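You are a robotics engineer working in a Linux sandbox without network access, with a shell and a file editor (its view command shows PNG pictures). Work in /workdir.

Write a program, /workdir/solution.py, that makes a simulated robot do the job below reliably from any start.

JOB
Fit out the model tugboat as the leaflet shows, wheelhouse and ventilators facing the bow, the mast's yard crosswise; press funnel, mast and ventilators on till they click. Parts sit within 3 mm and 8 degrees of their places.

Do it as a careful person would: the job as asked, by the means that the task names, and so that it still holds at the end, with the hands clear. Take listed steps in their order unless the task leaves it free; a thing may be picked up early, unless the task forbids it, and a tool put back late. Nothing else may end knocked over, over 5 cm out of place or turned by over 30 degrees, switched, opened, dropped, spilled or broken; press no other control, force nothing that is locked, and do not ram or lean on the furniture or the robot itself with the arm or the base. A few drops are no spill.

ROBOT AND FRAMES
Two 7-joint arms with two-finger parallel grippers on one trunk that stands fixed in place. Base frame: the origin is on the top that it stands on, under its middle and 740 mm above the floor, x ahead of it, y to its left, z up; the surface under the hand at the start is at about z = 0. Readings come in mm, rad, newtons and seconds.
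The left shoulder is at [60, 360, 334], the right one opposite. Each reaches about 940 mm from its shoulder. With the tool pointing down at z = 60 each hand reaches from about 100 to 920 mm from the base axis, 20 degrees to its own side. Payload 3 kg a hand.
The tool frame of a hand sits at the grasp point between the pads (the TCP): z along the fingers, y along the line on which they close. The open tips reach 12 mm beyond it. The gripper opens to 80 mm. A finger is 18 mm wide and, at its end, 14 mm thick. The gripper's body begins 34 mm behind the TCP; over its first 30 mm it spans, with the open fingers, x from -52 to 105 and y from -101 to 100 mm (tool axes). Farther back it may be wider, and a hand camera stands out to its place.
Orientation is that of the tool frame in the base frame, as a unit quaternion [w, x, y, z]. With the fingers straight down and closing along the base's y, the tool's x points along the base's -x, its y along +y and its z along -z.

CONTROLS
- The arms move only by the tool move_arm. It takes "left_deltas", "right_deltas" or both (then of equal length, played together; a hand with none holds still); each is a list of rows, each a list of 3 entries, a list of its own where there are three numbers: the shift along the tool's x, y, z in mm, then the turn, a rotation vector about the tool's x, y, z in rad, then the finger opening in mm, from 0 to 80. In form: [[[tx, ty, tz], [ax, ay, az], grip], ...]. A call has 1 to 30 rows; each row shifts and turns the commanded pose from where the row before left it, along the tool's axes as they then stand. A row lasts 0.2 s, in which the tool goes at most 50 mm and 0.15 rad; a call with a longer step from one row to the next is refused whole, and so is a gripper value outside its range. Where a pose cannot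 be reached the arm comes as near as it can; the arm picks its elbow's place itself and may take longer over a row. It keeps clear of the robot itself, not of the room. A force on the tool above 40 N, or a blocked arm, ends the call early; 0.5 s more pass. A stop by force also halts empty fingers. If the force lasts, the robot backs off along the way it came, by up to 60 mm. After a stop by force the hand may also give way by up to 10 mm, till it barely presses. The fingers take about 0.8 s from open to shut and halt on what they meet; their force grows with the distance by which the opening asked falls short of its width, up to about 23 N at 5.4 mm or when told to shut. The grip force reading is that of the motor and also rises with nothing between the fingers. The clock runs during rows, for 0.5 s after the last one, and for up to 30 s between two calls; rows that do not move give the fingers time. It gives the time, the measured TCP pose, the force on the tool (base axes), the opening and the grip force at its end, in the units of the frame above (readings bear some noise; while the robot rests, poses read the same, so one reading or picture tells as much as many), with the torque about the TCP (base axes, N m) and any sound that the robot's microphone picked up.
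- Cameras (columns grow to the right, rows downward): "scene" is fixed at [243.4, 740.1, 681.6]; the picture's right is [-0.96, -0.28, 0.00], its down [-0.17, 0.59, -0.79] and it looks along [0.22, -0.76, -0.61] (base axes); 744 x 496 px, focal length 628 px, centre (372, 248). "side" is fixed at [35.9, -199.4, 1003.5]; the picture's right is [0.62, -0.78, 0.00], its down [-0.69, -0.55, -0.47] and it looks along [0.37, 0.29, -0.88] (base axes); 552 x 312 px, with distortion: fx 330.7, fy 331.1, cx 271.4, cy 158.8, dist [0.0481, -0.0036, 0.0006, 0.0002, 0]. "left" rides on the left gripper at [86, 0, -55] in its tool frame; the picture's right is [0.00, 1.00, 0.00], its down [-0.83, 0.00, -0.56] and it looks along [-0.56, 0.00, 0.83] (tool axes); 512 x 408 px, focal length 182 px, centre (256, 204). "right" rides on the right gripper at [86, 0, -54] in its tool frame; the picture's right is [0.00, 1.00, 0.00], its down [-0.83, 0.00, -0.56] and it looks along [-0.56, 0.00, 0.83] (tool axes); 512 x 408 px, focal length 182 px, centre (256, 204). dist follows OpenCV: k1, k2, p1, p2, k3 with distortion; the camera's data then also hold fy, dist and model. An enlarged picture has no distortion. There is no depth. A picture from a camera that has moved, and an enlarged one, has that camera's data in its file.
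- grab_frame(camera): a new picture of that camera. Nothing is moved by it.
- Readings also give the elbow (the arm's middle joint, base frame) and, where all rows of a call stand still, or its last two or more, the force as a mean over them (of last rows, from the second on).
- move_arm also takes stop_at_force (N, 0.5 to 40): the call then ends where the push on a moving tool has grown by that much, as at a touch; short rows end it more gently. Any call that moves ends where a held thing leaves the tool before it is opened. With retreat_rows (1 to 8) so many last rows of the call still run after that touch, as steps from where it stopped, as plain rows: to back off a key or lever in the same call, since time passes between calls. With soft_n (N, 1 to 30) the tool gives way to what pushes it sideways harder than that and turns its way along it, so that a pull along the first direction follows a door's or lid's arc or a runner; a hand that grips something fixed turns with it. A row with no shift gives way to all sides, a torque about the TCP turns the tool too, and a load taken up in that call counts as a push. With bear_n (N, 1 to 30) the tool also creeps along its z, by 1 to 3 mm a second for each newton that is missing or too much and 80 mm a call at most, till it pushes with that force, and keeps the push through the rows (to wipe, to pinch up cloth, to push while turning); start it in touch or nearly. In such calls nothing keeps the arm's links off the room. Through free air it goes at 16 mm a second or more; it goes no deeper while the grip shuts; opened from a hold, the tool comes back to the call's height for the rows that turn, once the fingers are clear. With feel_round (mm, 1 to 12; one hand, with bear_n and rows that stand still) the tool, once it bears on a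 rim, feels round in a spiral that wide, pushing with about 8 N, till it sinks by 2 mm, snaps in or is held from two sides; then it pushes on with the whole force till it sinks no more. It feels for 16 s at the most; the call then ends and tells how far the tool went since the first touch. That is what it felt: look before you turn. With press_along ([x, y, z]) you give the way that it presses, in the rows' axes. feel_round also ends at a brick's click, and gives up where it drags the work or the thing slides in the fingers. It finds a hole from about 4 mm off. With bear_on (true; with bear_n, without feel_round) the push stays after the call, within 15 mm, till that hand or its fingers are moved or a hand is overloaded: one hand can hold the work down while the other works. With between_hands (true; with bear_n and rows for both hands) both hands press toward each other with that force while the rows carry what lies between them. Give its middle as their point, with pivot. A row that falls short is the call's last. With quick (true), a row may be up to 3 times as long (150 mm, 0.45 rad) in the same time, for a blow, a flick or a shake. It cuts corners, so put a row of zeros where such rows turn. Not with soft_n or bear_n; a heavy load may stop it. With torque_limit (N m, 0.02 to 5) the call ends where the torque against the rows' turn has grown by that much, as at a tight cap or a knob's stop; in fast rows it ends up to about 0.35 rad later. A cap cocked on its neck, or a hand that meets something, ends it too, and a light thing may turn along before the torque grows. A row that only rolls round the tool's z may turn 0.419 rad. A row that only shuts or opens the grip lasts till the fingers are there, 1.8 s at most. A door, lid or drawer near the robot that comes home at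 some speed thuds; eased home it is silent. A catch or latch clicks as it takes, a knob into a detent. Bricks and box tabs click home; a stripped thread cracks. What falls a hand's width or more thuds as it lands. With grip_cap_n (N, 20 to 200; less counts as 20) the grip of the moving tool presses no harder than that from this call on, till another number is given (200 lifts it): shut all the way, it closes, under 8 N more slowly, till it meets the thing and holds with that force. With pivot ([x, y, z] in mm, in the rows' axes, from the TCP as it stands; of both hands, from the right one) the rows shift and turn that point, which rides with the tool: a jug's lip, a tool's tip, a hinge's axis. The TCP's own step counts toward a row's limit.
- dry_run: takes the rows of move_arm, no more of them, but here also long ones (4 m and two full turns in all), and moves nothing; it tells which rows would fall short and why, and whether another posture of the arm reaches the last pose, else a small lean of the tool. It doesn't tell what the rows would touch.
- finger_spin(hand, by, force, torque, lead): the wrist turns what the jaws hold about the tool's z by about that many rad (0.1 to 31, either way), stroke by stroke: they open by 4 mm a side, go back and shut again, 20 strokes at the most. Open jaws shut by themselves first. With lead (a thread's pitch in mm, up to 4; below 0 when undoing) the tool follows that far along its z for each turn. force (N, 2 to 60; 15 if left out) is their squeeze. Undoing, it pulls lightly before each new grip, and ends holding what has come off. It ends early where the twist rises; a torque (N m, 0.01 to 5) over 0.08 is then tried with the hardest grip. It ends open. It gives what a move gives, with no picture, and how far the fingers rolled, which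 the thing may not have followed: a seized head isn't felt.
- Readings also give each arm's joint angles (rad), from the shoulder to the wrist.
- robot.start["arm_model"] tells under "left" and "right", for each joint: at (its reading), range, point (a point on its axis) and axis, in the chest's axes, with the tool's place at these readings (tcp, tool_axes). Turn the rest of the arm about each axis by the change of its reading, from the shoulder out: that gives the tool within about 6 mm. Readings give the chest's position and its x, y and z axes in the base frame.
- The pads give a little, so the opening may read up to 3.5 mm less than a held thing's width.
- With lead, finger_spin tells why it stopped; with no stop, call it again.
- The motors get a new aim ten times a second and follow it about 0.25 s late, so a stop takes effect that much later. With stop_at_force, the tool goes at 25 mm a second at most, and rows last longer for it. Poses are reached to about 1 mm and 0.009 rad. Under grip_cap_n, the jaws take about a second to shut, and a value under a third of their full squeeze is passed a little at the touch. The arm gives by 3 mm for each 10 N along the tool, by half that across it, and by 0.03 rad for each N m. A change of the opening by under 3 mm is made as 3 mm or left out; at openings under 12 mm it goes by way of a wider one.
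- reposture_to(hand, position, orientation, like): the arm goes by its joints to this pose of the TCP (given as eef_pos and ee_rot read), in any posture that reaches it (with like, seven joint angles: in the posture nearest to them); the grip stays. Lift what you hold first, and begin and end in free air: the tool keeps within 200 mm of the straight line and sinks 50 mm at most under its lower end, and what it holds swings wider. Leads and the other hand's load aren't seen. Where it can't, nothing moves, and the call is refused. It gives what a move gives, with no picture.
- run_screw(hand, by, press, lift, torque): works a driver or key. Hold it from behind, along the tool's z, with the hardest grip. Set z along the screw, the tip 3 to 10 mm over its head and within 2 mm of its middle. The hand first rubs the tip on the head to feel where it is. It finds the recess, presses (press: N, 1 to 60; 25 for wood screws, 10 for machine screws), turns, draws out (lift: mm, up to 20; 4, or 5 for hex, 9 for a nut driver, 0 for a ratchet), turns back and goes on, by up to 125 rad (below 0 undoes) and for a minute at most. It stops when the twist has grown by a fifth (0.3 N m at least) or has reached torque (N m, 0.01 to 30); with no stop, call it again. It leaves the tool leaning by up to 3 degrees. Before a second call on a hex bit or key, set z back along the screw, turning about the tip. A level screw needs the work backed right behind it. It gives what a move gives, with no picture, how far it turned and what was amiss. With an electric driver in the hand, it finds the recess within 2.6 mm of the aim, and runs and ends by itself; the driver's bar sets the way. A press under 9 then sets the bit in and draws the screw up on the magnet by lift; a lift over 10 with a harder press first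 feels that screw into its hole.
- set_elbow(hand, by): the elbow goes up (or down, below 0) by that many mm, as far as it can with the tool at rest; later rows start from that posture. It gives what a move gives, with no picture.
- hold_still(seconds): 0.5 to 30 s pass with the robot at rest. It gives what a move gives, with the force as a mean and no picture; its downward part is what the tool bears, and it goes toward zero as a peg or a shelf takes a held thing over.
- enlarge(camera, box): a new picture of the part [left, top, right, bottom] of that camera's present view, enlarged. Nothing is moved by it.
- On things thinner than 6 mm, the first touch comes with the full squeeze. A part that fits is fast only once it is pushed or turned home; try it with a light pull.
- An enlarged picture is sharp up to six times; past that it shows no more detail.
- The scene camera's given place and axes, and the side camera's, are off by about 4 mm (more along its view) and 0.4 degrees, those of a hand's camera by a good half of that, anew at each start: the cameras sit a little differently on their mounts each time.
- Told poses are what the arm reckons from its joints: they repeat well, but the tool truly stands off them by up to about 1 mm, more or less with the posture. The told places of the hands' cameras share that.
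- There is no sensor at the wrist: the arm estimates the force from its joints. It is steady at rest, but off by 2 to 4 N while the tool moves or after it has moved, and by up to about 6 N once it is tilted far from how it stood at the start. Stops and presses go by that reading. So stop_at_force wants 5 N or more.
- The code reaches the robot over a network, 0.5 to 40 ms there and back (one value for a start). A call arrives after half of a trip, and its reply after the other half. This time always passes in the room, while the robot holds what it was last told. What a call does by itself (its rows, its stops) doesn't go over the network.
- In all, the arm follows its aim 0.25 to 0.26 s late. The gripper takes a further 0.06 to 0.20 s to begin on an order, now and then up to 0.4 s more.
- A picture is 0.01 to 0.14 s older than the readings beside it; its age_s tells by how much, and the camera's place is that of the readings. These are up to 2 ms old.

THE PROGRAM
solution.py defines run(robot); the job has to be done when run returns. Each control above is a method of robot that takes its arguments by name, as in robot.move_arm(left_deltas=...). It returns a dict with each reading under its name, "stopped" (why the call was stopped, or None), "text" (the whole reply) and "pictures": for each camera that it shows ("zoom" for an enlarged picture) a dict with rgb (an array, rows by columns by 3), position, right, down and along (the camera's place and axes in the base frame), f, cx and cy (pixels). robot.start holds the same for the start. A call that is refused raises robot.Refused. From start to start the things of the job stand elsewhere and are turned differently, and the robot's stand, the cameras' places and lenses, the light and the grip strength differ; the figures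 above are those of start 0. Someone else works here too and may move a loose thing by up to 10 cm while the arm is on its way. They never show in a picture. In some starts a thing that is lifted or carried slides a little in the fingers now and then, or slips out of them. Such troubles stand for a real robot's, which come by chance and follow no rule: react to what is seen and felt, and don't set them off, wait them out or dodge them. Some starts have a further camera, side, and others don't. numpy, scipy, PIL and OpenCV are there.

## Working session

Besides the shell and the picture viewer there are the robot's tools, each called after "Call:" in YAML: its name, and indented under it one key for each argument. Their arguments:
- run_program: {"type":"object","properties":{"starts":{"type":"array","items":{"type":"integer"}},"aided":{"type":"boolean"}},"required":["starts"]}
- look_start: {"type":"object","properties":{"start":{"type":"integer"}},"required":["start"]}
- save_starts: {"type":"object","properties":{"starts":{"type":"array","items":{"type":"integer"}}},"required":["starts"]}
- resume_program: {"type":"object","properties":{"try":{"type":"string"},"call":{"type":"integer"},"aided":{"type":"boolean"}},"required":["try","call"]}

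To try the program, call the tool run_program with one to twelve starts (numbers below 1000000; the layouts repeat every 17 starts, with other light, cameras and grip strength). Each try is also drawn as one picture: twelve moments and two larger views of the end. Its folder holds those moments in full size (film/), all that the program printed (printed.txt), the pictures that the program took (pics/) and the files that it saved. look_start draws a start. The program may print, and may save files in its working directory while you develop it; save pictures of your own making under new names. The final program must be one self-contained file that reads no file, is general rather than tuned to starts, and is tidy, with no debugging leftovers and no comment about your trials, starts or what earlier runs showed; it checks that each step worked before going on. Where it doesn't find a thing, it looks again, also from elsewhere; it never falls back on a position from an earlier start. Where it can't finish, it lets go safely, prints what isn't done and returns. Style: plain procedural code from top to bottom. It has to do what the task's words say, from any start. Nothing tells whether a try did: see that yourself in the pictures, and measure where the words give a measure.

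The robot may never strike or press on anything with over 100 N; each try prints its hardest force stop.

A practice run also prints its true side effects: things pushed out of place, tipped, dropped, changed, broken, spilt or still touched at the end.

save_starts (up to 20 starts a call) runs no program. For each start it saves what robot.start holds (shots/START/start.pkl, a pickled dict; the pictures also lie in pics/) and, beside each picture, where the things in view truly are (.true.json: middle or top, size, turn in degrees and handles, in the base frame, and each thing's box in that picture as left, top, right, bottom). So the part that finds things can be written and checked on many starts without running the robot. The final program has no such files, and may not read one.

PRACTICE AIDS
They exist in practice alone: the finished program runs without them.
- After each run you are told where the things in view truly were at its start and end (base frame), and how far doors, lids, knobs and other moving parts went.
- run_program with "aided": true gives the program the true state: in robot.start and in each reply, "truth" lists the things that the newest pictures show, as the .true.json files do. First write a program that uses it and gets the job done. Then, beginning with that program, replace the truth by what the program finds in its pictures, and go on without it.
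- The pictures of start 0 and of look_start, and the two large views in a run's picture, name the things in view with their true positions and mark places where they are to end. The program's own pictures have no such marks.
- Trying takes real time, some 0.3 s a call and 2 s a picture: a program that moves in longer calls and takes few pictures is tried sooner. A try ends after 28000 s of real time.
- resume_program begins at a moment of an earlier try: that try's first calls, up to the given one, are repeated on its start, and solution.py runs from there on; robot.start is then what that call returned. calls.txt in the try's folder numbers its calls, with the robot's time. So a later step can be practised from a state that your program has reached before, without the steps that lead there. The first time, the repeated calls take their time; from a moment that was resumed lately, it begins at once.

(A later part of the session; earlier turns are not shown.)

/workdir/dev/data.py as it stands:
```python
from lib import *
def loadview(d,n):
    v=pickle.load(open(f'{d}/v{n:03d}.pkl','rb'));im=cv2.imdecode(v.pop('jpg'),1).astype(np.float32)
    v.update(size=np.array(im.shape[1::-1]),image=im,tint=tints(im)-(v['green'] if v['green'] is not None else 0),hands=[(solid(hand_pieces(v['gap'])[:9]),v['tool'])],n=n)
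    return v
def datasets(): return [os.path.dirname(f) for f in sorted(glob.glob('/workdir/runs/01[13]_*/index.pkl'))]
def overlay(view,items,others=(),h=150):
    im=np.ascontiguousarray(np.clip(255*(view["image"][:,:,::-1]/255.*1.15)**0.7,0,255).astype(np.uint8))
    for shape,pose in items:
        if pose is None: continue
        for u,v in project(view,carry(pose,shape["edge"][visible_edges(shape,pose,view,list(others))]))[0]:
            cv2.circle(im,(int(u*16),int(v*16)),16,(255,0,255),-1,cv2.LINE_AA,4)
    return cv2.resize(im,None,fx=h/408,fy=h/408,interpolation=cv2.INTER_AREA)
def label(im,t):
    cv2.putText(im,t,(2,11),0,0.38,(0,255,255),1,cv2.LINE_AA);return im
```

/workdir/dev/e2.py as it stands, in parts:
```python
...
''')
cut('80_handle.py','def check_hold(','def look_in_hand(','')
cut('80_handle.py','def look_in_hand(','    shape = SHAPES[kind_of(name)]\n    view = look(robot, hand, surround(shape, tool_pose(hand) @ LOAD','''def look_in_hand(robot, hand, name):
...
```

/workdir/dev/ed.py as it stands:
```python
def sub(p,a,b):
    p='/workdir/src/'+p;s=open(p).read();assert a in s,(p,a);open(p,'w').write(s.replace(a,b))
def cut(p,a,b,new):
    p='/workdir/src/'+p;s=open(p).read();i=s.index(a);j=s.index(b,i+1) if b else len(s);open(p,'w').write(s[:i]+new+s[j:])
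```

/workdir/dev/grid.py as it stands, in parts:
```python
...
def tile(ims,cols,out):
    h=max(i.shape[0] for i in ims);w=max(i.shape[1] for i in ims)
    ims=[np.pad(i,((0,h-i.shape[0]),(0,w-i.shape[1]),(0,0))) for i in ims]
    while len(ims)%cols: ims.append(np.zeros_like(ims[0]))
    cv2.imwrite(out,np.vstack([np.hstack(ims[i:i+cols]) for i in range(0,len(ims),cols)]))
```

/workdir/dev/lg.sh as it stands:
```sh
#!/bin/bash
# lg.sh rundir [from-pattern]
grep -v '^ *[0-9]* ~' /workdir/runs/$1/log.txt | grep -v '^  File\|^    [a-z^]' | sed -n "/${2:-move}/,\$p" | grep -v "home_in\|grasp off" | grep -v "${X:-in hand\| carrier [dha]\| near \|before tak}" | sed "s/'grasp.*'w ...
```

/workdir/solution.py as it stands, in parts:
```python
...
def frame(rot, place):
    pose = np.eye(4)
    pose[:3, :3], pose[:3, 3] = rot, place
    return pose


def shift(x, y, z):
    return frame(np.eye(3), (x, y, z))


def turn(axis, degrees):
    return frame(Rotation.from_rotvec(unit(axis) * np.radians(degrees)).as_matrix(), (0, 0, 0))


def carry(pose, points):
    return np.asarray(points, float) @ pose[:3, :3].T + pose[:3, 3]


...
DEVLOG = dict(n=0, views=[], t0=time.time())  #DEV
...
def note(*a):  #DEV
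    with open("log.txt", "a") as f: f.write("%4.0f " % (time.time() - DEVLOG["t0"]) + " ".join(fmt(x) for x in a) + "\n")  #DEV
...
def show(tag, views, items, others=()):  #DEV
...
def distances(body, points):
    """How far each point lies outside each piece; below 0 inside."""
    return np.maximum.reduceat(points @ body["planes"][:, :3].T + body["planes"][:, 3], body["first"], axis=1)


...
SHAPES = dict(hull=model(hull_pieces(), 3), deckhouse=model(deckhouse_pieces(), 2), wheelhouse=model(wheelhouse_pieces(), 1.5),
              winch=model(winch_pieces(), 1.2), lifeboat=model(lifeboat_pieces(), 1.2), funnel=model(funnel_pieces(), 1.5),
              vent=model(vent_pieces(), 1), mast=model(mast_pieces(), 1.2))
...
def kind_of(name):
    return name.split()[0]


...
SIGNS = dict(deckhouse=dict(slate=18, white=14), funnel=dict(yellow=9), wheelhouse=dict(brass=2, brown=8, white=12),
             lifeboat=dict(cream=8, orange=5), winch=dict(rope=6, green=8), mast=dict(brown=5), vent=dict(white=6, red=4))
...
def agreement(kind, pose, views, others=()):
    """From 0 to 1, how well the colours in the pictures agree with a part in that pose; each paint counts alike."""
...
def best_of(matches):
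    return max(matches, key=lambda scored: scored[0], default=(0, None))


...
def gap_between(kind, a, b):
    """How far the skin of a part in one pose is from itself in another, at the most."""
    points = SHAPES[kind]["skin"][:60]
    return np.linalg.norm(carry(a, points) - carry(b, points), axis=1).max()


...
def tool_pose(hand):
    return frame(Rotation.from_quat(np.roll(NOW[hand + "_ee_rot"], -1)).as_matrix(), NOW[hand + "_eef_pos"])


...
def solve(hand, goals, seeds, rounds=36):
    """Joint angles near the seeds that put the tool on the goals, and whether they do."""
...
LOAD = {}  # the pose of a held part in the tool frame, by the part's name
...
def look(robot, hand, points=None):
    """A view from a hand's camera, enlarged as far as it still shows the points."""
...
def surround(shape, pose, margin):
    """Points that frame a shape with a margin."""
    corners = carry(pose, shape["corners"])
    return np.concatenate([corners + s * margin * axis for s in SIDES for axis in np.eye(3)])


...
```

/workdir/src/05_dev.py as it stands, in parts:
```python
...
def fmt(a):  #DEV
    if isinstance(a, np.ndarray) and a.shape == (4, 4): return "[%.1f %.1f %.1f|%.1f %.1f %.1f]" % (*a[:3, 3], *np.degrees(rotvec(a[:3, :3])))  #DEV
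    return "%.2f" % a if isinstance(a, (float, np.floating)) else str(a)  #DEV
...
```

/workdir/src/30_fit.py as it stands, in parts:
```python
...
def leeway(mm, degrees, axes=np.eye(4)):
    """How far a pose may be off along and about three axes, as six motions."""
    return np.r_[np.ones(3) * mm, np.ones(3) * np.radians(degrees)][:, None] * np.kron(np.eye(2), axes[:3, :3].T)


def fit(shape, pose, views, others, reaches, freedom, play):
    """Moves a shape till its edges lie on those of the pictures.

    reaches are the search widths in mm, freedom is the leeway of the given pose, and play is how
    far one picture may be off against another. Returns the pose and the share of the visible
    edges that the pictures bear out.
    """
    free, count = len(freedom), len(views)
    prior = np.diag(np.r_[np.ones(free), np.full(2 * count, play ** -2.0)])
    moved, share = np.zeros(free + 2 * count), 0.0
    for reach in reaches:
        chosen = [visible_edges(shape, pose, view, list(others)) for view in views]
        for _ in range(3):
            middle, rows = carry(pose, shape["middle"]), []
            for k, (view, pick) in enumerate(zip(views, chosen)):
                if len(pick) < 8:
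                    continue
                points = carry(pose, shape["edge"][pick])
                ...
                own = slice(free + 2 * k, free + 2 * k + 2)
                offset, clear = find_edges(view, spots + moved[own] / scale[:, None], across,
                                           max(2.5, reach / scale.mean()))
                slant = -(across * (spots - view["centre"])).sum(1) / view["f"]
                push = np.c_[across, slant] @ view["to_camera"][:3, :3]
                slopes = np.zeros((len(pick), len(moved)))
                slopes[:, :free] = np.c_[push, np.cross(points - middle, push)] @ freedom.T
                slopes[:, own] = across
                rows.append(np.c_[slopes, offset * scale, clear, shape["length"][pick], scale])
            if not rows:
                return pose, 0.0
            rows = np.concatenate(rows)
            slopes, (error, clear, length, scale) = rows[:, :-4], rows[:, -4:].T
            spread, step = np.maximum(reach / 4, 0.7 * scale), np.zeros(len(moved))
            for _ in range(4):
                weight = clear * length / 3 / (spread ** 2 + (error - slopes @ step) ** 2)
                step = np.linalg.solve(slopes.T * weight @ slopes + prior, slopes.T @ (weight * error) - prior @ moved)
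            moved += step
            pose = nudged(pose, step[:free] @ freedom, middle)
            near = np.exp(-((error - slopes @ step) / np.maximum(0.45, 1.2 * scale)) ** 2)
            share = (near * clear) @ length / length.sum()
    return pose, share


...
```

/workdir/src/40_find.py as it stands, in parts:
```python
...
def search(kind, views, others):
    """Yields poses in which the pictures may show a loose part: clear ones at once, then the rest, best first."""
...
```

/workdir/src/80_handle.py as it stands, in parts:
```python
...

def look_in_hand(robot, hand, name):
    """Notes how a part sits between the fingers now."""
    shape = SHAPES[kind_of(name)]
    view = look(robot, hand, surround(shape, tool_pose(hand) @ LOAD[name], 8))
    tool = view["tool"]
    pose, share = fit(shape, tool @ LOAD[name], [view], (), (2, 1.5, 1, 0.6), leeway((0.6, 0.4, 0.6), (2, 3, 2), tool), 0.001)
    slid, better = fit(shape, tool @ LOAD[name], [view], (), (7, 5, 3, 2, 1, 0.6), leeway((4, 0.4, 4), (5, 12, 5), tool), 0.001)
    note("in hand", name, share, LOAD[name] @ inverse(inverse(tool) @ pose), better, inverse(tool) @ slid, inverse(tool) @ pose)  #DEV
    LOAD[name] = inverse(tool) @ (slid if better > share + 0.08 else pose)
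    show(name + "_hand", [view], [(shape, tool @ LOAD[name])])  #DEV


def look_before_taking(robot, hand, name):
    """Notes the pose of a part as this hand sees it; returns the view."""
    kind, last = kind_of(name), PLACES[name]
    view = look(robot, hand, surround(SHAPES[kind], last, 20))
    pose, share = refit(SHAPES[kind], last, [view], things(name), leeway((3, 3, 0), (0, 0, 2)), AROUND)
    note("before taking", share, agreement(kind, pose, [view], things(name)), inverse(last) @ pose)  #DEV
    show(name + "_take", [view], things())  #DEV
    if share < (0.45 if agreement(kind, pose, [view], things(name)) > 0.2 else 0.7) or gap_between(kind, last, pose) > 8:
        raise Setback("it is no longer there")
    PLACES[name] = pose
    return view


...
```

View /tmp/m.png

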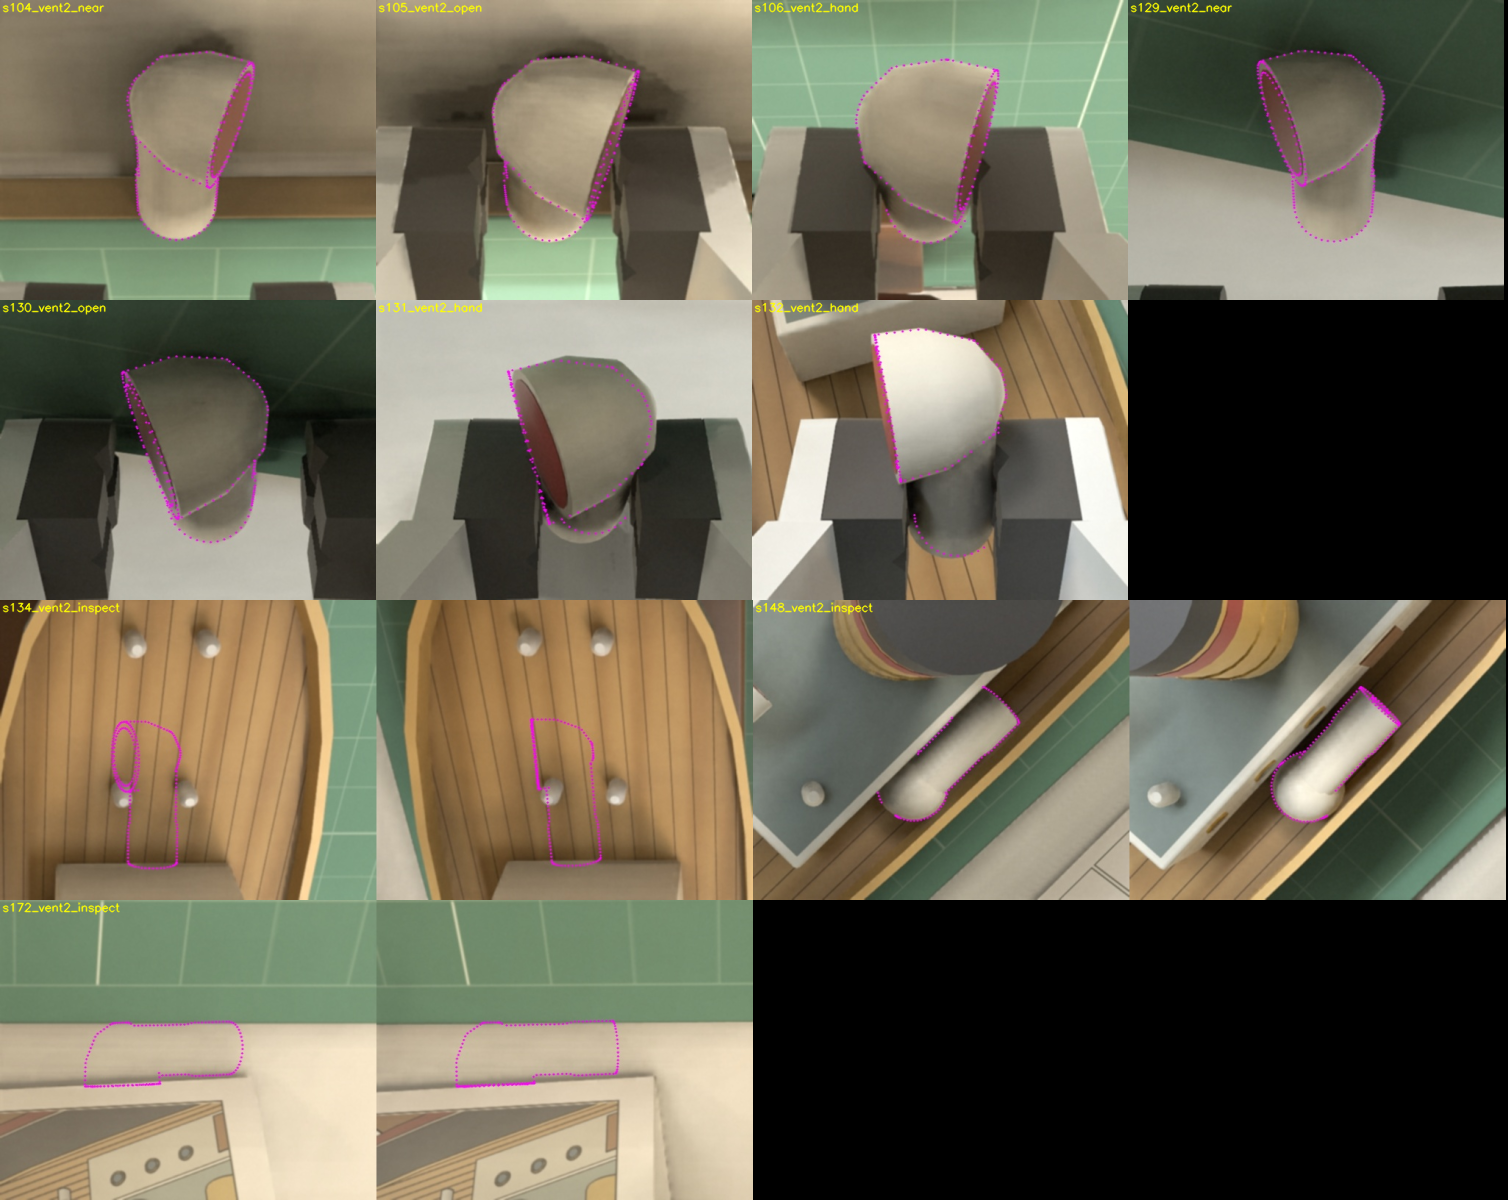

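```bash
cd /workdir/dev; cat > slips.py <<'E'
import re,sys,glob
for pre in sys.argv[1:]:
  for d in sorted(glob.glob('../runs/%s_start*'%pre)):
    try: L=open(d+'/log.txt').read().splitlines()
    except: continue
    t0=name=None;n=0;out=[]
    for i,l in enumerate(L):
        if 'grasp off' in l: t0=None;n+=1
        m=re.search(r' (mov|rep) . t([\d.]+) \[([-\d. ]+)\|',l)
        if ' move ' in l: name=l.split(' move ')[1].split('{')[0]
        if m and t0 is None: t0=float(m[2])
        if m and 'left the tool' in l: out.append('%s+%.1fs@%s'%(name,float(m[2])-t0,m[3]))
    print(d[8:],n,'takes',out)
E
python slips.py 016 017 018 019 020 021
```

```text
016_start2 3 takes []
016_start4 3 takes []
016_start5 3 takes []
017_start5 0 takes []
018_start9 0 takes []
019_start2 15 takes []
019_start4 17 takes []
019_start5 10 takes []
020_start12 14 takes ['mast +5.3s@162.2 -94.9 198.1']
020_start2 12 takes []
020_start3 11 takes []
020_start4 12 takes []
020_start5 10 takes []
020_start9 9 takes []
021_start0 8 takes []
021_start1 12 takes ['vent 2 +6.1s@258.1 140.7 122.3', 'vent 2 +3.5s@200.4 169.2 106.0']
021_start6 34 takes ['vent 2 +7.4s@264.4 2.5 153.8', 'lifeboat +7.9s@236.1 -59.9 152.5']
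021_start7 15 takes ['vent 2 +7.3s@279.4 -59.2 239.8', 'winch +9.3s@284.8 10.1 162.0']
021_start8 9 takes []
021_start9 11 takes []
```

```bash
cd /workdir/runs; for d in 021_start6 021_start8; do grep -n "no way" $d/log.txt | cut -d: -f1 | while read n; do echo "== $d"; sed -n "$((n-3)),$((n))p" $d/log.txt | grep -v "in hand" | cut -c1-230; done; done; cd ../dev;  X=zzz W=160 ./lg.sh 021_start6 "3424 SETBACK" | head -40
```

```text
== 021_start6
3000 ~ mov l t1935.9 [202.7 -174.5 206.5|75.5 155.4 4.9] F [ 2.3 -0.3 -1.2] g 73.70   
3001 ~ mov l t1936.7 [202.5 -174.5 206.5|75.5 155.4 4.9] F [ 2.1 -0.2 -1.1] g 73.70   
3002 ~ mov l t1937.4 [202.5 -174.5 206.5|75.5 155.4 4.9] F [ 2.1 -0.4 -1.3] g 73.70   
3002 ! no way left 2 35 28.61 [167.6 -166.7 86.6|11.1 164.7 -1.8] [ 1.65  0.4  -0.26  2.3  -0.39  0.4   1.64]
== 021_start6
3025 ~ mov l t1951.6 [203.0 -174.2 206.9|75.8 155.7 4.9] F [ 1.3 -0.2 -2.2] g 73.70   
3026 ~ mov l t1952.3 [203.1 -174.3 207.0|75.8 155.7 4.9] F [ 1.3  0.1 -2. ] g 73.70   
3027 ~ mov l t1953.0 [203.0 -174.3 207.0|75.1 156.0 4.9] F [ 1.7  0.4 -1.3] g 73.70   
3027 ! no way left 2 35 28.98 [167.7 -166.5 86.6|11.0 164.7 -1.9] [ 1.66  0.4  -0.26  2.3  -0.39  0.4   1.64]
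== 021_start6
3113 ~ mov l t1991.6 [202.9 -175.2 206.9|75.6 156.1 4.5] F [-0.4  0.6  0.4] g 73.70   
3114 ~ mov l t1992.3 [202.9 -175.2 206.6|75.7 156.0 4.5] F [-0.5  0.5  0.4] g 73.70   
3115 ~ mov l t1993.0 [202.9 -175.2 206.6|75.7 156.0 4.5] F [-0.4  0.7  0.3] g 73.70   
3115 ! no way left 2 35 28.99 [167.8 -166.5 86.6|11.0 164.7 -1.9] [ 1.66  0.4  -0.26  2.3  -0.39  0.4   1.64]
== 021_start6
3300 ~ mov l t2102.3 [202.5 -180.3 266.6|25.9 162.4 5.0] F [ 2.8 -0.7 -1.9] g 73.70   
3301 ~ mov l t2103.0 [201.7 -180.5 266.5|26.1 162.4 5.1] F [ 2.8  0.1 -2.5] g 73.70   
3302 ~ mov l t2103.8 [201.1 -179.3 261.9|25.6 162.9 4.7] F [ 1.9 -0.5 -1.2] g 73.70 {'stop_at_force': 15}  
3302 ! no way left 3 35 29.41 [167.8 -166.2 86.7|11.0 164.7 -2.1] [ 1.66  0.4  -0.26  2.3  -0.39  0.4   1.64]
== 021_start6
3417 ~ mov l t2169.1 [183.8 -168.2 274.9|10.3 164.7 -1.5] F [-0.1  1.3 -2.2] g 57.40   
3420 ~ rep l t2170.9 [226.3 -96.5 179.4|-68.5 -155.3 -51.5] F [ 0.  -0.4  0.8] g 57.40   
3422 ! rep l t2172.4 [236.1 -59.9 152.5|-84.4 -124.9 -52.0] F [-0.2  1.1 -3.3] g 8.70  stopped (left hand): the held thing left the tool; the commanded pose is now the measured one heard: thud
3422 ! no way left 2 34.40 35 [240.4 -14.8 86.6|-87.3 -88.0 -55.3] [ 1.27  0.69 -0.01  1.85 -0.27  1.7  -0.17]
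== 021_start8
 621 ~ mov r t456.0 [166.7 155.8 197.3|171.2 6.0 -7.4] F [ 0.2 -1.3 -0.9] g 26.70   
 622 ~ mov r t457.5 [173.5 162.4 221.8|166.7 32.5 -13.8] F [ 0.6  0.6 -0.3] g 26.70   
 623 ~ mov r t458.2 [173.4 162.5 221.9|166.7 32.3 -14.0] F [ 0.8  0.9 -0.4] g 26.70   
 623 ! no way right 2 35 29.93 [181.1 169.6 90.2|149.6 78.0 -26.4] [ 1.28  0.52  0.03  1.97  0.12  0.99 -2.87]
== 021_start8
 736 ~ mov r t550.5 [212.2 211.4 279.5|-165.5 -48.9 -13.9] F [-1.2  0.  -0.4] g 18.30   
 737 ~ mov r t551.2 [212.2 211.5 279.5|-165.4 -48.7 -13.7] F [-1.2  0.1 -0.6] g 18.30   
 738 ~ mov r t551.9 [212.2 211.5 279.4|-165.4 -48.7 -13.7] F [-1.2 -0.1 -0.3] g 18.30 {'stop_at_force': 15}  
 738 ! no way right 2 35 35 [200.8 201.3 91.5|-148.3 -94.6 -25.1] [ 0.62  0.57  0.68  2.16 -1.15  0.52 -2.08]
3424 SETBACK lifeboat it has left the fingers
3465 leaflet 0.88 [177.4 15.7 0.0|0.0 0.0 -1.6]
3479 inspect lifeboat 0.74 [135.0 30.3 7.9|-87.1 -41.5 -104.1]
3484 move lifeboat {cost: 2.71, w: 60, o: 74, : right, final: False}
3504 before taking 0.79 0.51 [-0.1 -0.4 0.7|0.5 0.0 0.1]
3507 near lifeboat 0.80 [-0.6 -0.2 0.2|-0.4 -0.1 0.2]
3517 in hand lifeboat 0.95 [0.2 0.2 0.4|-0.1 -0.2 -0.6] 0.95 [-20.1 -0.6 17.7|-0.8 123.1 0.9] [-19.6 -0.5 18.5|-0.6 125.4 0.5]
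3529 in hand lifeboat 0.92 [-0.2 -0.2 0.1|-0.7 1.0 -1.0] 0.92 [-19.7 -1.0 18.1|-1.9 124.4 2.8] [-19.7 -0.8 18.1|-1.3 124.4 1.8]
3534 ! mov r t2266.1 [238.2 -3.9 36.2|94.2 -92.3 47.7] F [1.3 2.  2. ] g 57.40 {stop_at_force: 6} touch
3548 inspect lifeboat 0.74 [236.9 -6.8 9.1|0.3 0.0 89.9]
3550 move lifeboat {cost: 2.04, w: 60, o: 74, : right, final: True}
3556 before taking 0.91 0.66 [-1.0 -0.6 0.0|-0.0 -0.0 -0.1]
3559 near lifeboat 0.90 [0.1 -0.0 0.2|-0.1 0.1 0.0]
3568 in hand lifeboat 0.80 [0.1 0.2 -0.1|0.6 0.2 0.7] 0.62 [-6.3 -0.6 22.4|-2.0 151.3 1.1] [-8.7 0.1 25.2|0.8 157.5 -1.0]
3577 carrier hull 0.95 [-0.6 -1.3 -0.4|-0.0 -0.0 -0.1]
3580 in hand lifeboat 0.65 [-0.3 -0.7 0.6|-1.4 0.6 8.2] 0.78 [-8.5 4.0 24.5|21.9 154.8 -9.9] [-8.5 1.4 24.5|12.4 156.6 -1.2]
3580 carrier hull 0.94 [-0.1 0.1 -0.5|0.3 0.1 -0.0]
3586 in hand lifeboat 0.19 [-1.4 0.1 -0.2|0.1 4.4 1.0] 0.86 [-5.3 7.6 19.5|38.5 135.6 -13.1] [-8.9 4.1 24.1|23.2 150.2 -9.4]
3586 carrier hull 0.94 [-0.0 0.1 -0.1|0.1 0.0 -0.0]
3593 SETBACK lifeboat it has slid too far in the fingers
3602 in hand lifeboat 0.81 [0.4 -0.1 -0.1|1.2 2.2 -0.2] 0.89 [-8.4 8.7 18.4|35.6 128.9 -14.1] [-6.4 8.1 19.2|37.7 133.2 -13.6]
3606 ! mov r t2324.4 [241.9 -1.8 35.3|73.0 -131.2 50.1] F [-1.4  1.8  1.5] g 49.80 {stop_at_force: 6} touch
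3625 mount left [ 85.96  -1.09 -55.96] 0.47
3626 board [356.3   -9.43   0.  ] 0.01 hull 308.73 [406.47 -11.42  76.  ] -0.06 0.52
3636 mount right [ 86.21  -0.9  -53.49] 0.53
3637 board [353.47  -7.09   0.  ] 0.00 hull 313.95 [404.92 -10.03  76.  ] -0.05 0.55
3662 leaflet 0.82 [177.7 15.8 0.0|0.0 0.0 -1.6]
3672 inspect lifeboat 0.78 [239.2 -5.3 9.0|-0.1 -0.1 94.2]
3682 inspect mast 0.69 [419.4 -245.3 17.1|28.1 89.4 -7.4]
3706 inspect vent 2 0.81 [405.5 -117.5 83.5|3.0 -92.4 -45.7]
3708 move lifeboat {cost: 1.26, w: 24, o: 38, : left, final: True}
3715 before taking 0.89 0.73 [0.4 -1.0 -0.0|0.0 0.0 -0.0]
3718 near lifeboat 0.89 [-0.1 -0.4 0.9|-0.6 0.3 0.0]
3725 in hand lifeboat 0.96 [0.2 0.3 0.3|0.2 0.6 -0.2] 0.96 [-9.4 -0.1 27.1|-115.4 115.0 -23.2] [-9.4 -0.2 27.1|-115.3 114.9 -22.9]
3732 carrier hull 0.94 [-0.3 -1.6 -1.2|-0.2 0.2 0.3]
3734 in hand lifeboat 0.91 [0.1 0.0 -0.0|0.1 0.1 0.1] 0.91 [-9.6 -0.2 27.1|-115.3 114.9 -23.1] [-9.5 -0.2 27.1|-115.3 114.9 -23.1]
3735 carrier hull 0.94 [-0.2 -0.1 0.2|0.0 0.0 0.0]
3739 in hand lifeboat 0.97 [-0.0 -0.0 0.0|-0.3 -0.0 -0.1] 0.97 [-9.5 -0.3 27.1|-115.2 114.7 -22.6] [-9.5 -0.3 27.1|-115.2 114.7 -22.7]
3739 carrier hull 0.90 [0.2 -0.0 -0.4|0.1 0.2 0.1]
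3744 down [ 0.04 -0.36 -0.61]
```

```bash
cd /workdir/dev; cat lib.py ed.py close.py det.py | head -120
```

```text
import sys,glob,pickle,os
sys.path.insert(0,'/workdir/dev')
from grid import tile
for f in sorted(glob.glob('/workdir/src/[0-8]*.py')): exec(compile(open(f).read(),f,'exec'))
def mkview(z,hands=(),corr=None):
    cam=frame(np.array([z['right'],z['down'],z['along']]).T,z['position'])
    u,_,vt=np.linalg.svd(cam[:3,:3]);cam[:3,:3]=u@vt
    if corr is not None: cam=cam@corr
    return dict(image=cv2.GaussianBlur(z['rgb'].astype(np.float32),(0,0),1.0),rgb=z['rgb'],to_camera=inverse(cam),eye=cam[:3,3],f=z['f'],centre=np.array([z['cx'],z['cy']])-0.5,hands=list(hands))
def hands_of(p,R,gap): return [(solid(hand_pieces(gap)[:9]),frame(R,p))]
def draw(view,items,scale=1,others=(),crop=None):
    im=np.clip(255*(view['rgb'][:,:,::-1]/255.*1.15)**0.8,0,255).astype(np.uint8)
    im=cv2.resize(im,None,fx=scale,fy=scale,interpolation=cv2.INTER_CUBIC)
    for shape,pose in items:
        ch=facing_edges(shape,carry(inverse(pose),view['eye']))
        ch=ch[in_sight(shape,pose,view,shape['edge'][ch],list(others))]
        for u,v in project(view,carry(pose,shape['edge'][ch]))[0]:
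            cv2.circle(im,(int(((u+.5)*scale-.5)*16),int(((v+.5)*scale-.5)*16)),12,(255,0,255),-1,cv2.LINE_AA,4)
    return im

def quatR(q): return Rotation.from_quat(list(q[1:])+[q[0]]).as_matrix()
def survey(s): return pickle.load(open(glob.glob(f'/workdir/runs/00[78]_start{s}/survey.pkl')[0],'rb'))
KIND={'deckhouse':'deckhouse','wheelhouse':'wheelhouse','towing winch':'winch','lifeboat':'lifeboat','funnel':'funnel','cowl ventilator':'vent','mast':'mast'}
def truth(s):
    import json
    T={}
    for f in glob.glob(f'/workdir/shots/{s}/pics/*.true.json'):
        for t in json.load(open(f))['things']: T[t['name'],tuple(t['centre'])]=t
    for t in survey(s)[2]:
        if not any(n==t['name'] and np.linalg.norm(np.subtract(c,t['centre']))<4 for n,c in T): T[t['name'],tuple(t['centre'])]=t
    return [dict(t,kind=KIND[t['name']]) for t in T.values() if t['name'] in KIND]
def survey_views(s):
    MO=pickle.load(open('/workdir/dev/mounts.pkl','rb'));bx,by,tr,D=survey(s)
    return bx,by,[dict(mkview(x[3],hands_of(*x[4],80),shift(*MO[s,x[0]]-(0,0,1.3))),hand=x[0]) for x in D if x[2][1]<200]
def crop(v,items,P,half=45,size=150):
    c,d=project(v,np.array(P,float));k=size/(2*half*v['f']/d);im=draw(v,items,k)
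    im=np.pad(im,((size,size),(size,size),(0,0)));u,w=np.clip((c*k+size/2).astype(int),0,np.array(im.shape[1::-1])-size)
    return im[w:w+size,u:u+size]
def add_tints(V):
    for h in ('left','right'):
        f=np.concatenate([tints(v['image'][::4,::4]).reshape(-1,3) for v in V if v['hand']==h])
        ref=np.median(f[f[:,0]<-.15],0)
        for v in V:
            if v['hand']==h: v['tint']=tints(v['image'])-ref
def sub(p,a,b):
    p='/workdir/src/'+p;s=open(p).read();assert a in s,(p,a);open(p,'w').write(s.replace(a,b))
def cut(p,a,b,new):
    p='/workdir/src/'+p;s=open(p).read();i=s.index(a);j=s.index(b,i+1) if b else len(s);open(p,'w').write(s[:i]+new+s[j:])
from data import *
from multiprocessing import Pool
import time
cv2.setNumThreads(1)
def err(k,p,t):
    yaw=np.degrees(np.arctan2(p[1,0],p[0,0]));tilt=angle_between(p[:3,2],Z);e=carry(p,SHAPES[k]['middle'])-t['centre']
    dy=abs((yaw-t['yaw'])%360-180)
    if k=='winch': dy=min(dy,180-dy)
    return e,tilt-t['tilt'],0 if k in('vent','mast','funnel') else dy
def one(d):
    I=pickle.load(open(d+'/index.pkl','rb'));PLACES.clear();PLACES.update(I['places']);R=[];rng=np.random.default_rng(1)
    for k,c,a,b in I['close']:
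        t=[t for t in I['truth'] if np.allclose(t['centre'],c)][0]
        V=[loadview(d,a),loadview(d,b)];p=np.r_[c[:2]+rng.normal(size=2)*2,floor_under(c)[2]];t0=time.time()
        s,P=recognise(k,V,p,14 if k!='mast' else 36,things());s,P=polish(k,P,V,things())
        R.append((d,a,b,k,s,P,err(k,P,t),time.time()-t0))
    return R
if __name__=='__main__':
    R=sum(Pool(2).map(one,datasets(),1),[]);pickle.dump(R,open('close.pkl','wb'))
    for kind in SIGNS:
        Q=[r for r in R if r[3]==kind]
        print(kind,'min',sorted(round(r[4],2) for r in Q)[:3],'t%.1f'%np.mean([r[7] for r in Q]),'rms',np.sqrt(np.mean([r[6][0]**2 for r in Q],0)).round(1),[(r[0][-2:],round(r[4],2),r[6][0].round(),round(r[6][1]),round(r[6][2])) for r in Q if np.linalg.norm(r[6][0])>3.5 or abs(r[6][1])>3 or r[6][2]>4])
from close import *
CL=pickle.load(open('close.pkl','rb'))
def one(d):
    I=pickle.load(open(d+'/index.pkl','rb'));PLACES.clear();PLACES.update(I['places']);V=[loadview(d,n) for n in I['survey']];out=[];t0=time.time();T=list(I['truth']);ims=[]
    for name in sorted(PARTS,key=lambda n:list(SIGNS).index(kind_of(n))):
        k=kind_of(name);M=SHAPES[k];r='X'
        for i,P in enumerate(islice(search(k,V,things()),4)):
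            c=carry(P,M['middle']);hit=[t for t in T if KIND[t['name']]==k and np.linalg.norm((c-t['centre'])[:2])<14]
            if hit:
                T.remove(hit[0]);cl=[x for x in CL if x[0]==d and x[3]==k and np.linalg.norm(carry(x[5],M['middle'])-hit[0]['centre'])<9]
                PLACES[name]=cl[0][5] if cl else P;r=str(i);break
            v=max(V,key=lambda v:v['f']/project(v,c)[1]*min(1,room_round(v,c)/M['radius']));ims.append(label(cut_out(v,M,P,c),d[-2:]+k))
        if r=='X' and not any(KIND[t['name']]==k for t in T): r='-'
        out.append(r)
    for t in T:
        c=np.array(t['centre']);v=max(V,key=lambda v:v['f']/project(v,c)[1]*min(1,room_round(v,c)/30));ims.append(label(cut_out(v,SHAPES['vent'],None,c),d[-2:]+'MISS'))
    return '%s:%s %.0fs'%(d[-2:],''.join(out),time.time()-t0),ims
def cut_out(v,M,P,c):
    im=overlay(v,[(M,P)],h=408);s,dp=project(v,c);h=int((M['radius']+20)*v['f']/dp);im=np.pad(im,((300,300),(300,300),(0,0)));x,y=np.clip(s.astype(int),0,(511,407))+300
    return cv2.resize(im[y-h:y+h,x-h:x+h],(140,140))
if __name__=='__main__':
    R=Pool(2).map(one,datasets(),1);print('  '.join(r[0] for r in R));tile(sum((r[1] for r in R),[])[:50],10,'/tmp/m.png')
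```

```bash
cd /workdir/dev; cp ../solution.py sol_021.py; export OMP_NUM_THREADS=1 OPENBLAS_NUM_THREADS=1; python - <<'E'
from ed import *
sub('30_fit.py','''    far one picture may be off against another. Returns the pose and the share of the visible
    edges that the pictures bear out.''','''    far one picture may be off against another. Returns the pose and the share of the visible
    edges that the pictures bear out, with extra weight on the direction in which that is least.''')
sub('30_fit.py','''rows.append(np.c_[slopes, offset * scale, clear, shape["length"][pick], scale])''','''rows.append(np.c_[slopes, across, offset * scale, clear, shape["length"][pick], scale])''')
sub('30_fit.py','''slopes, (error, clear, length, scale) = rows[:, :-4], rows[:, -4:].T''','''slopes, across, (error, clear, length, scale) = rows[:, :-6], rows[:, -6:-4], rows[:, -4:].T''')
sub('30_fit.py','''            near = np.exp(-((error - slopes @ step) / np.maximum(0.45, 1.2 * scale)) ** 2)
            share = (near * clear) @ length / length.sum()
    return pose, share
''','''    borne = length * clear * np.exp(-((error - slopes @ step) / np.maximum(0.45, 1.2 * scale)) ** 2)
    least = np.linalg.eigvals(np.linalg.solve(across.T * length @ across + 1e-3 * np.eye(2), across.T * borne @ across)).real.min()
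    DEVLOG["parts"] = borne.sum() / length.sum(), least  #DEV
    return pose, (borne.sum() / length.sum() + least) / 2
''')
sub('30_fit.py','moved, share = np.zeros(free + 2 * count), 0.0','moved = np.zeros(free + 2 * count)')
cut('80_handle.py','def look_in_hand','def look_before_taking','''def match_in_hand(kind, held, view, reaches, slack):
    """Fits a part between the pads to a view; returns a score from 0 to 1 and its pose in the tool frame."""
    shape, (fingers, tool) = SHAPES[kind], view["hands"][0]
    pose, share = fit(shape, tool @ held, [view], (), reaches, leeway((slack, 0.4, slack), np.array((2, 4, 2)) * slack + 1, tool), 0.001)
    held = inverse(tool) @ pose
    pads = distances(fingers, carry(held, shape["skin"]))[:, [0, 3]].min(0)
    return share * agreement(kind, pose, [view]) ** 0.15 / (1 + ((np.abs(pads + 0.5) / 5) ** 4).sum()), held


def slides(kind, held, count):
    """Poses that a part may have slid or turned into between the pads."""
    spins = 25 if kind in ("vent", "mast") else 4
    for x, z, swung, spun in np.random.normal(size=(count, 4)) * (6, 6, 12, spins) * (np.random.random((count, 4)) < 0.6):
        yield shift(x, 0, z) @ turn(Y, swung) @ held @ turn(Z, spun)


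def find_in_hand(kind, held, view):
    """The best match of a part that may have slid in the fingers."""
    score, held = match_in_hand(kind, held, view, (2, 1.5, 1, 0.6), 0.6)
    for attempt in range(5):
        rough = best_of(match_in_hand(kind, start, view, (4, 3, 2, 1), 2) for start in slides(kind, held, 8 if score > 0.75 else 30))[1]
        better, slid = match_in_hand(kind, rough, view, (1.5, 1, 0.6), 1)
        if better > score + 0.05:
            score, held = better, slid
        elif score > 0.65:
            break
    return score, held


def look_in_hand(robot, hand, name):
    """Notes how a part sits between the fingers now; returns how sure that is."""
    kind = kind_of(name)
    for margin in (10, 22, 10):
        last = LOAD[name]
        view = look(robot, hand, surround(SHAPES[kind], tool_pose(hand) @ last, margin))
        score, LOAD[name] = find_in_hand(kind, last, view)
        note("in hand", name, score, gap_between(kind, last, LOAD[name]), inverse(last) @ LOAD[name], LOAD[name])  #DEV
        show(name + "_hand", [view], [(SHAPES[kind], view["tool"] @ LOAD[name])])  #DEV
        if score > 0.55 and gap_between(kind, last, LOAD[name]) < 5:
            break
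    return score


''')
E
cat > hand_t.py <<'E'
from data import *
from multiprocessing import Pool
import time,re
cv2.setNumThreads(1)
def one(f):
    d=os.path.dirname(f);n=int(os.path.basename(f)[1:4]);v=loadview(d,n);np.random.seed(0)
    if not v.get('load'): return None
    (name,held),=v['load'].items();k=kind_of(name);t0=time.time()
    s0,h0=match_in_hand(k,held,v,(2,1.5,1,0.6),0.6);p=DEVLOG['parts']
    s,h=find_in_hand(k,held,v)
    return d[-11:],n,k,s0,p,s,gap_between(k,h0,h),time.time()-t0,label(overlay(v,[(SHAPES[k],v['tool']@h)],h=240),'%s %d %.2f>%.2f d%.1f'%(d[-11:],n,s0,s,gap_between(k,h0,h)))
if __name__=='__main__':
    F=[f for p in sys.argv[1:] for f in sorted(glob.glob('/workdir/runs/%s/s*_hand.jpg'%p))]
    R=[r for r in Pool(2).map(one,F,4) if r];pickle.dump(R,open('hand_t.pkl','wb'))
    for k in SIGNS:
        Q=[r for r in R if r[2]==k]
        if Q: print(k,len(Q),'score pct',np.percentile([r[5] for r in Q],(0,5,25,50,75)).round(2),'changed',sum(r[6]>0 for r in Q),'t %.1f'%np.mean([r[7] for r in Q]))
E
time python hand_t.py '021_*'
```

```text
deckhouse 24 score pct [0.6  0.6  0.76 0.78 0.8 ] changed 0 t 1.0
funnel 24 score pct [0.66 0.66 0.73 0.77 0.81] changed 1 t 0.4
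wheelhouse 59 score pct [0.6  0.63 0.67 0.69 0.7 ] changed 11 t 1.3
lifeboat 31 score pct [0.69 0.71 0.76 0.79 0.84] changed 3 t 0.5
winch 29 score pct [0.65 0.67 0.72 0.74 0.76] changed 0 t 0.6
mast 28 score pct [0.71 0.72 0.76 0.79 0.8 ] changed 4 t 0.8
vent 82 score pct [0.57 0.7  0.75 0.82 0.87] changed 8 t 0.4
real	1m40.405s
user	2m43.734s
sys	0m0.390s
```

```bash
cd /workdir/dev; python - <<'E'
import pickle,cv2,numpy as np
from grid import tile
R=pickle.load(open('hand_t.pkl','rb'))
Q=[r for r in R if r[6]>0 or r[5]<0.63]
print(len(Q));tile([r[8] for r in Q][:36],6,'/tmp/m.png')
E
```

```text
33
```

View /tmp/m.png

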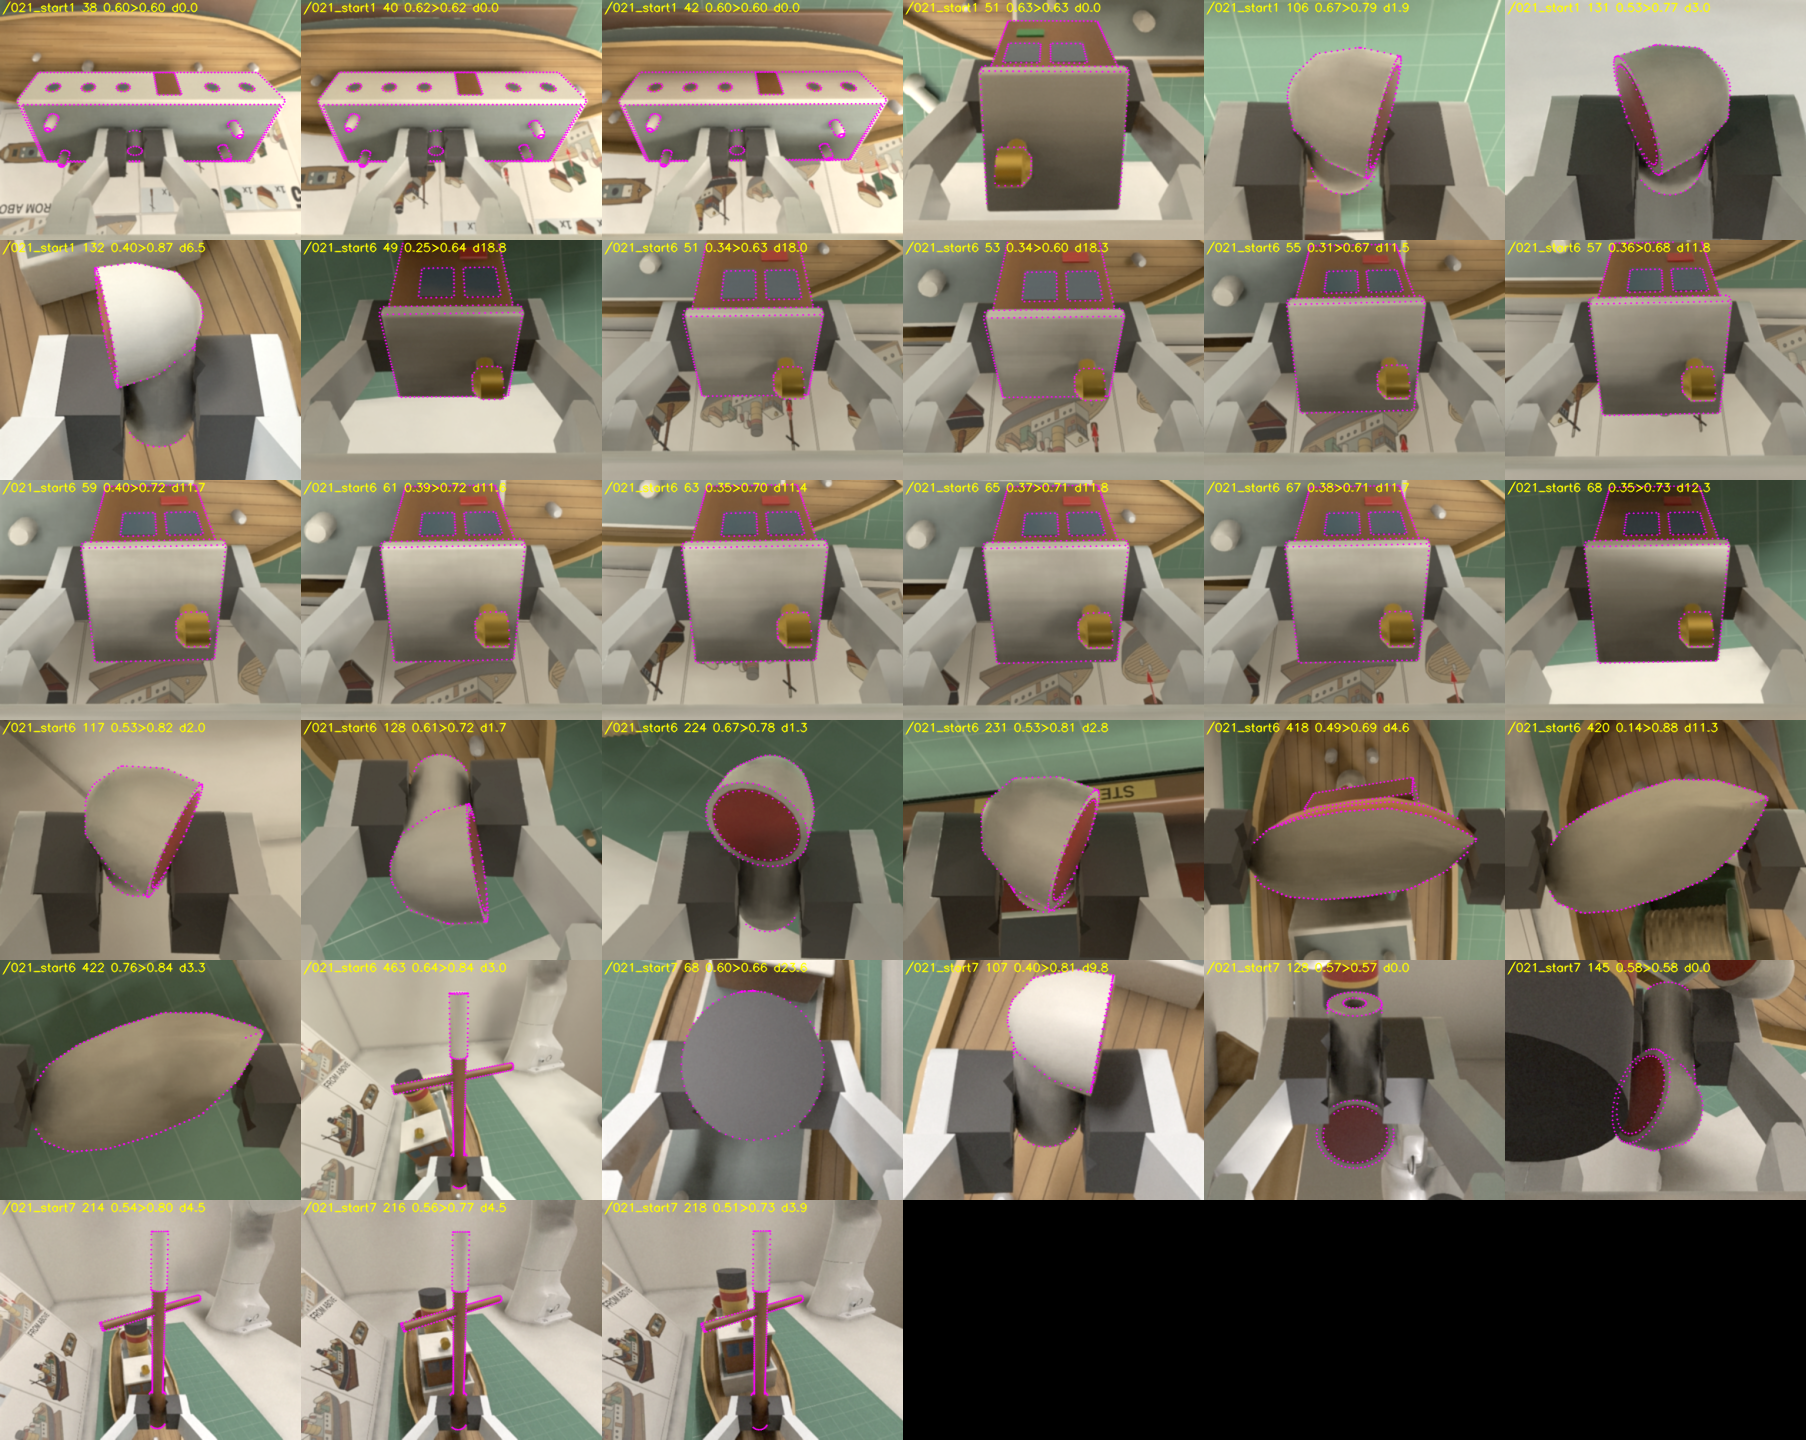

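```bash
cd /workdir/dev; export OMP_NUM_THREADS=1 OPENBLAS_NUM_THREADS=1; python - <<'E'
from ed import *
sub('80_handle.py','if better > score + 0.05:','if better > score + 0.03 + 0.007 * gap_between(kind, held, slid):')
E
cat > t6.py <<'E'
from data import *
ims=[]
for d,n in (('021_start7',214),('021_start7',216),('021_start7',218),('021_start6',49),('021_start6',57),('021_start6',463)):
    v=loadview('../runs/'+d,n);(name,held),=v['load'].items();k=kind_of(name)
    for seed in range(3):
        np.random.seed(seed);s,h=find_in_hand(k,held,v);print(n,'%.2f'%s,fmt(inverse(held)@h),fmt(h),np.round(DEVLOG['parts'],2))
    ims.append(overlay(v,[(SHAPES[k],v['tool']@h)],h=480))
tile(ims,3,'/tmp/m.png')
E
python t6.py
```

```text
214 0.80 [-0.8 -0.0 -0.1|-0.4 0.1 22.3] [-25.6 -0.1 12.9|30.1 93.3 26.3] [0.78 0.75]
214 0.80 [-0.8 -0.0 -0.1|-0.4 0.1 22.3] [-25.6 -0.1 12.9|30.1 93.3 26.3] [0.86 0.82]
214 0.80 [-0.8 -0.0 -0.1|-0.4 0.1 22.3] [-25.6 -0.1 12.9|30.1 93.3 26.3] [0.86 0.82]
216 0.77 [-0.1 -0.1 -0.1|-0.3 -0.4 20.8] [-25.6 -0.2 13.0|30.4 93.2 26.7] [0.83 0.8 ]
216 0.77 [-0.1 -0.1 -0.1|-0.3 -0.4 20.8] [-25.6 -0.2 13.0|30.4 93.2 26.7] [0.83 0.8 ]
216 0.77 [-0.1 -0.1 -0.1|-0.3 -0.4 20.8] [-25.6 -0.2 13.0|30.4 93.2 26.7] [0.83 0.79]
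218 0.73 [0.2 -0.0 0.0|-0.1 -0.3 20.6] [-25.5 -0.0 12.8|30.3 93.4 26.4] [0.79 0.76]
218 0.73 [0.2 -0.0 0.0|-0.1 -0.3 20.6] [-25.5 -0.0 12.8|30.3 93.4 26.4] [0.79 0.76]
218 0.70 [0.3 0.0 0.5|0.1 0.1 19.8] [-25.1 0.0 12.6|29.8 94.0 25.7] [0.79 0.76]
49 0.64 [0.3 12.6 -7.7|19.5 -0.6 1.6] [2.6 0.3 30.2|128.5 124.9 0.5] [0.77 0.71]
49 0.64 [0.3 12.6 -7.7|19.5 -0.6 1.6] [2.6 0.3 30.2|128.5 124.9 0.5] [0.77 0.71]
49 0.64 [0.3 12.6 -7.7|19.5 -0.6 1.6] [2.6 0.3 30.2|128.5 124.9 0.5] [0.77 0.71]
57 0.68 [2.5 6.7 -5.6|8.9 -1.9 2.3] [-2.3 -0.2 27.7|122.3 120.3 13.3] [0.75 0.72]
57 0.68 [2.5 6.7 -5.6|8.9 -1.9 2.3] [-2.3 -0.2 27.7|122.3 120.3 13.3] [0.75 0.72]
57 0.68 [2.5 6.7 -5.6|8.9 -1.9 2.3] [-2.3 -0.2 27.7|122.3 120.3 13.3] [0.75 0.72]
463 0.84 [0.8 -0.5 -0.3|-0.0 1.1 8.1] [-25.8 -0.0 15.0|-126.6 24.3 -105.6] [0.78 0.74]
463 0.84 [0.8 -0.5 -0.3|-0.0 1.1 8.1] [-25.8 -0.0 15.0|-126.6 24.3 -105.6] [0.88 0.86]
463 0.84 [0.8 -0.5 -0.3|-0.0 1.1 8.1] [-25.8 -0.0 15.0|-126.6 24.3 -105.6] [0.77 0.7 ]
```

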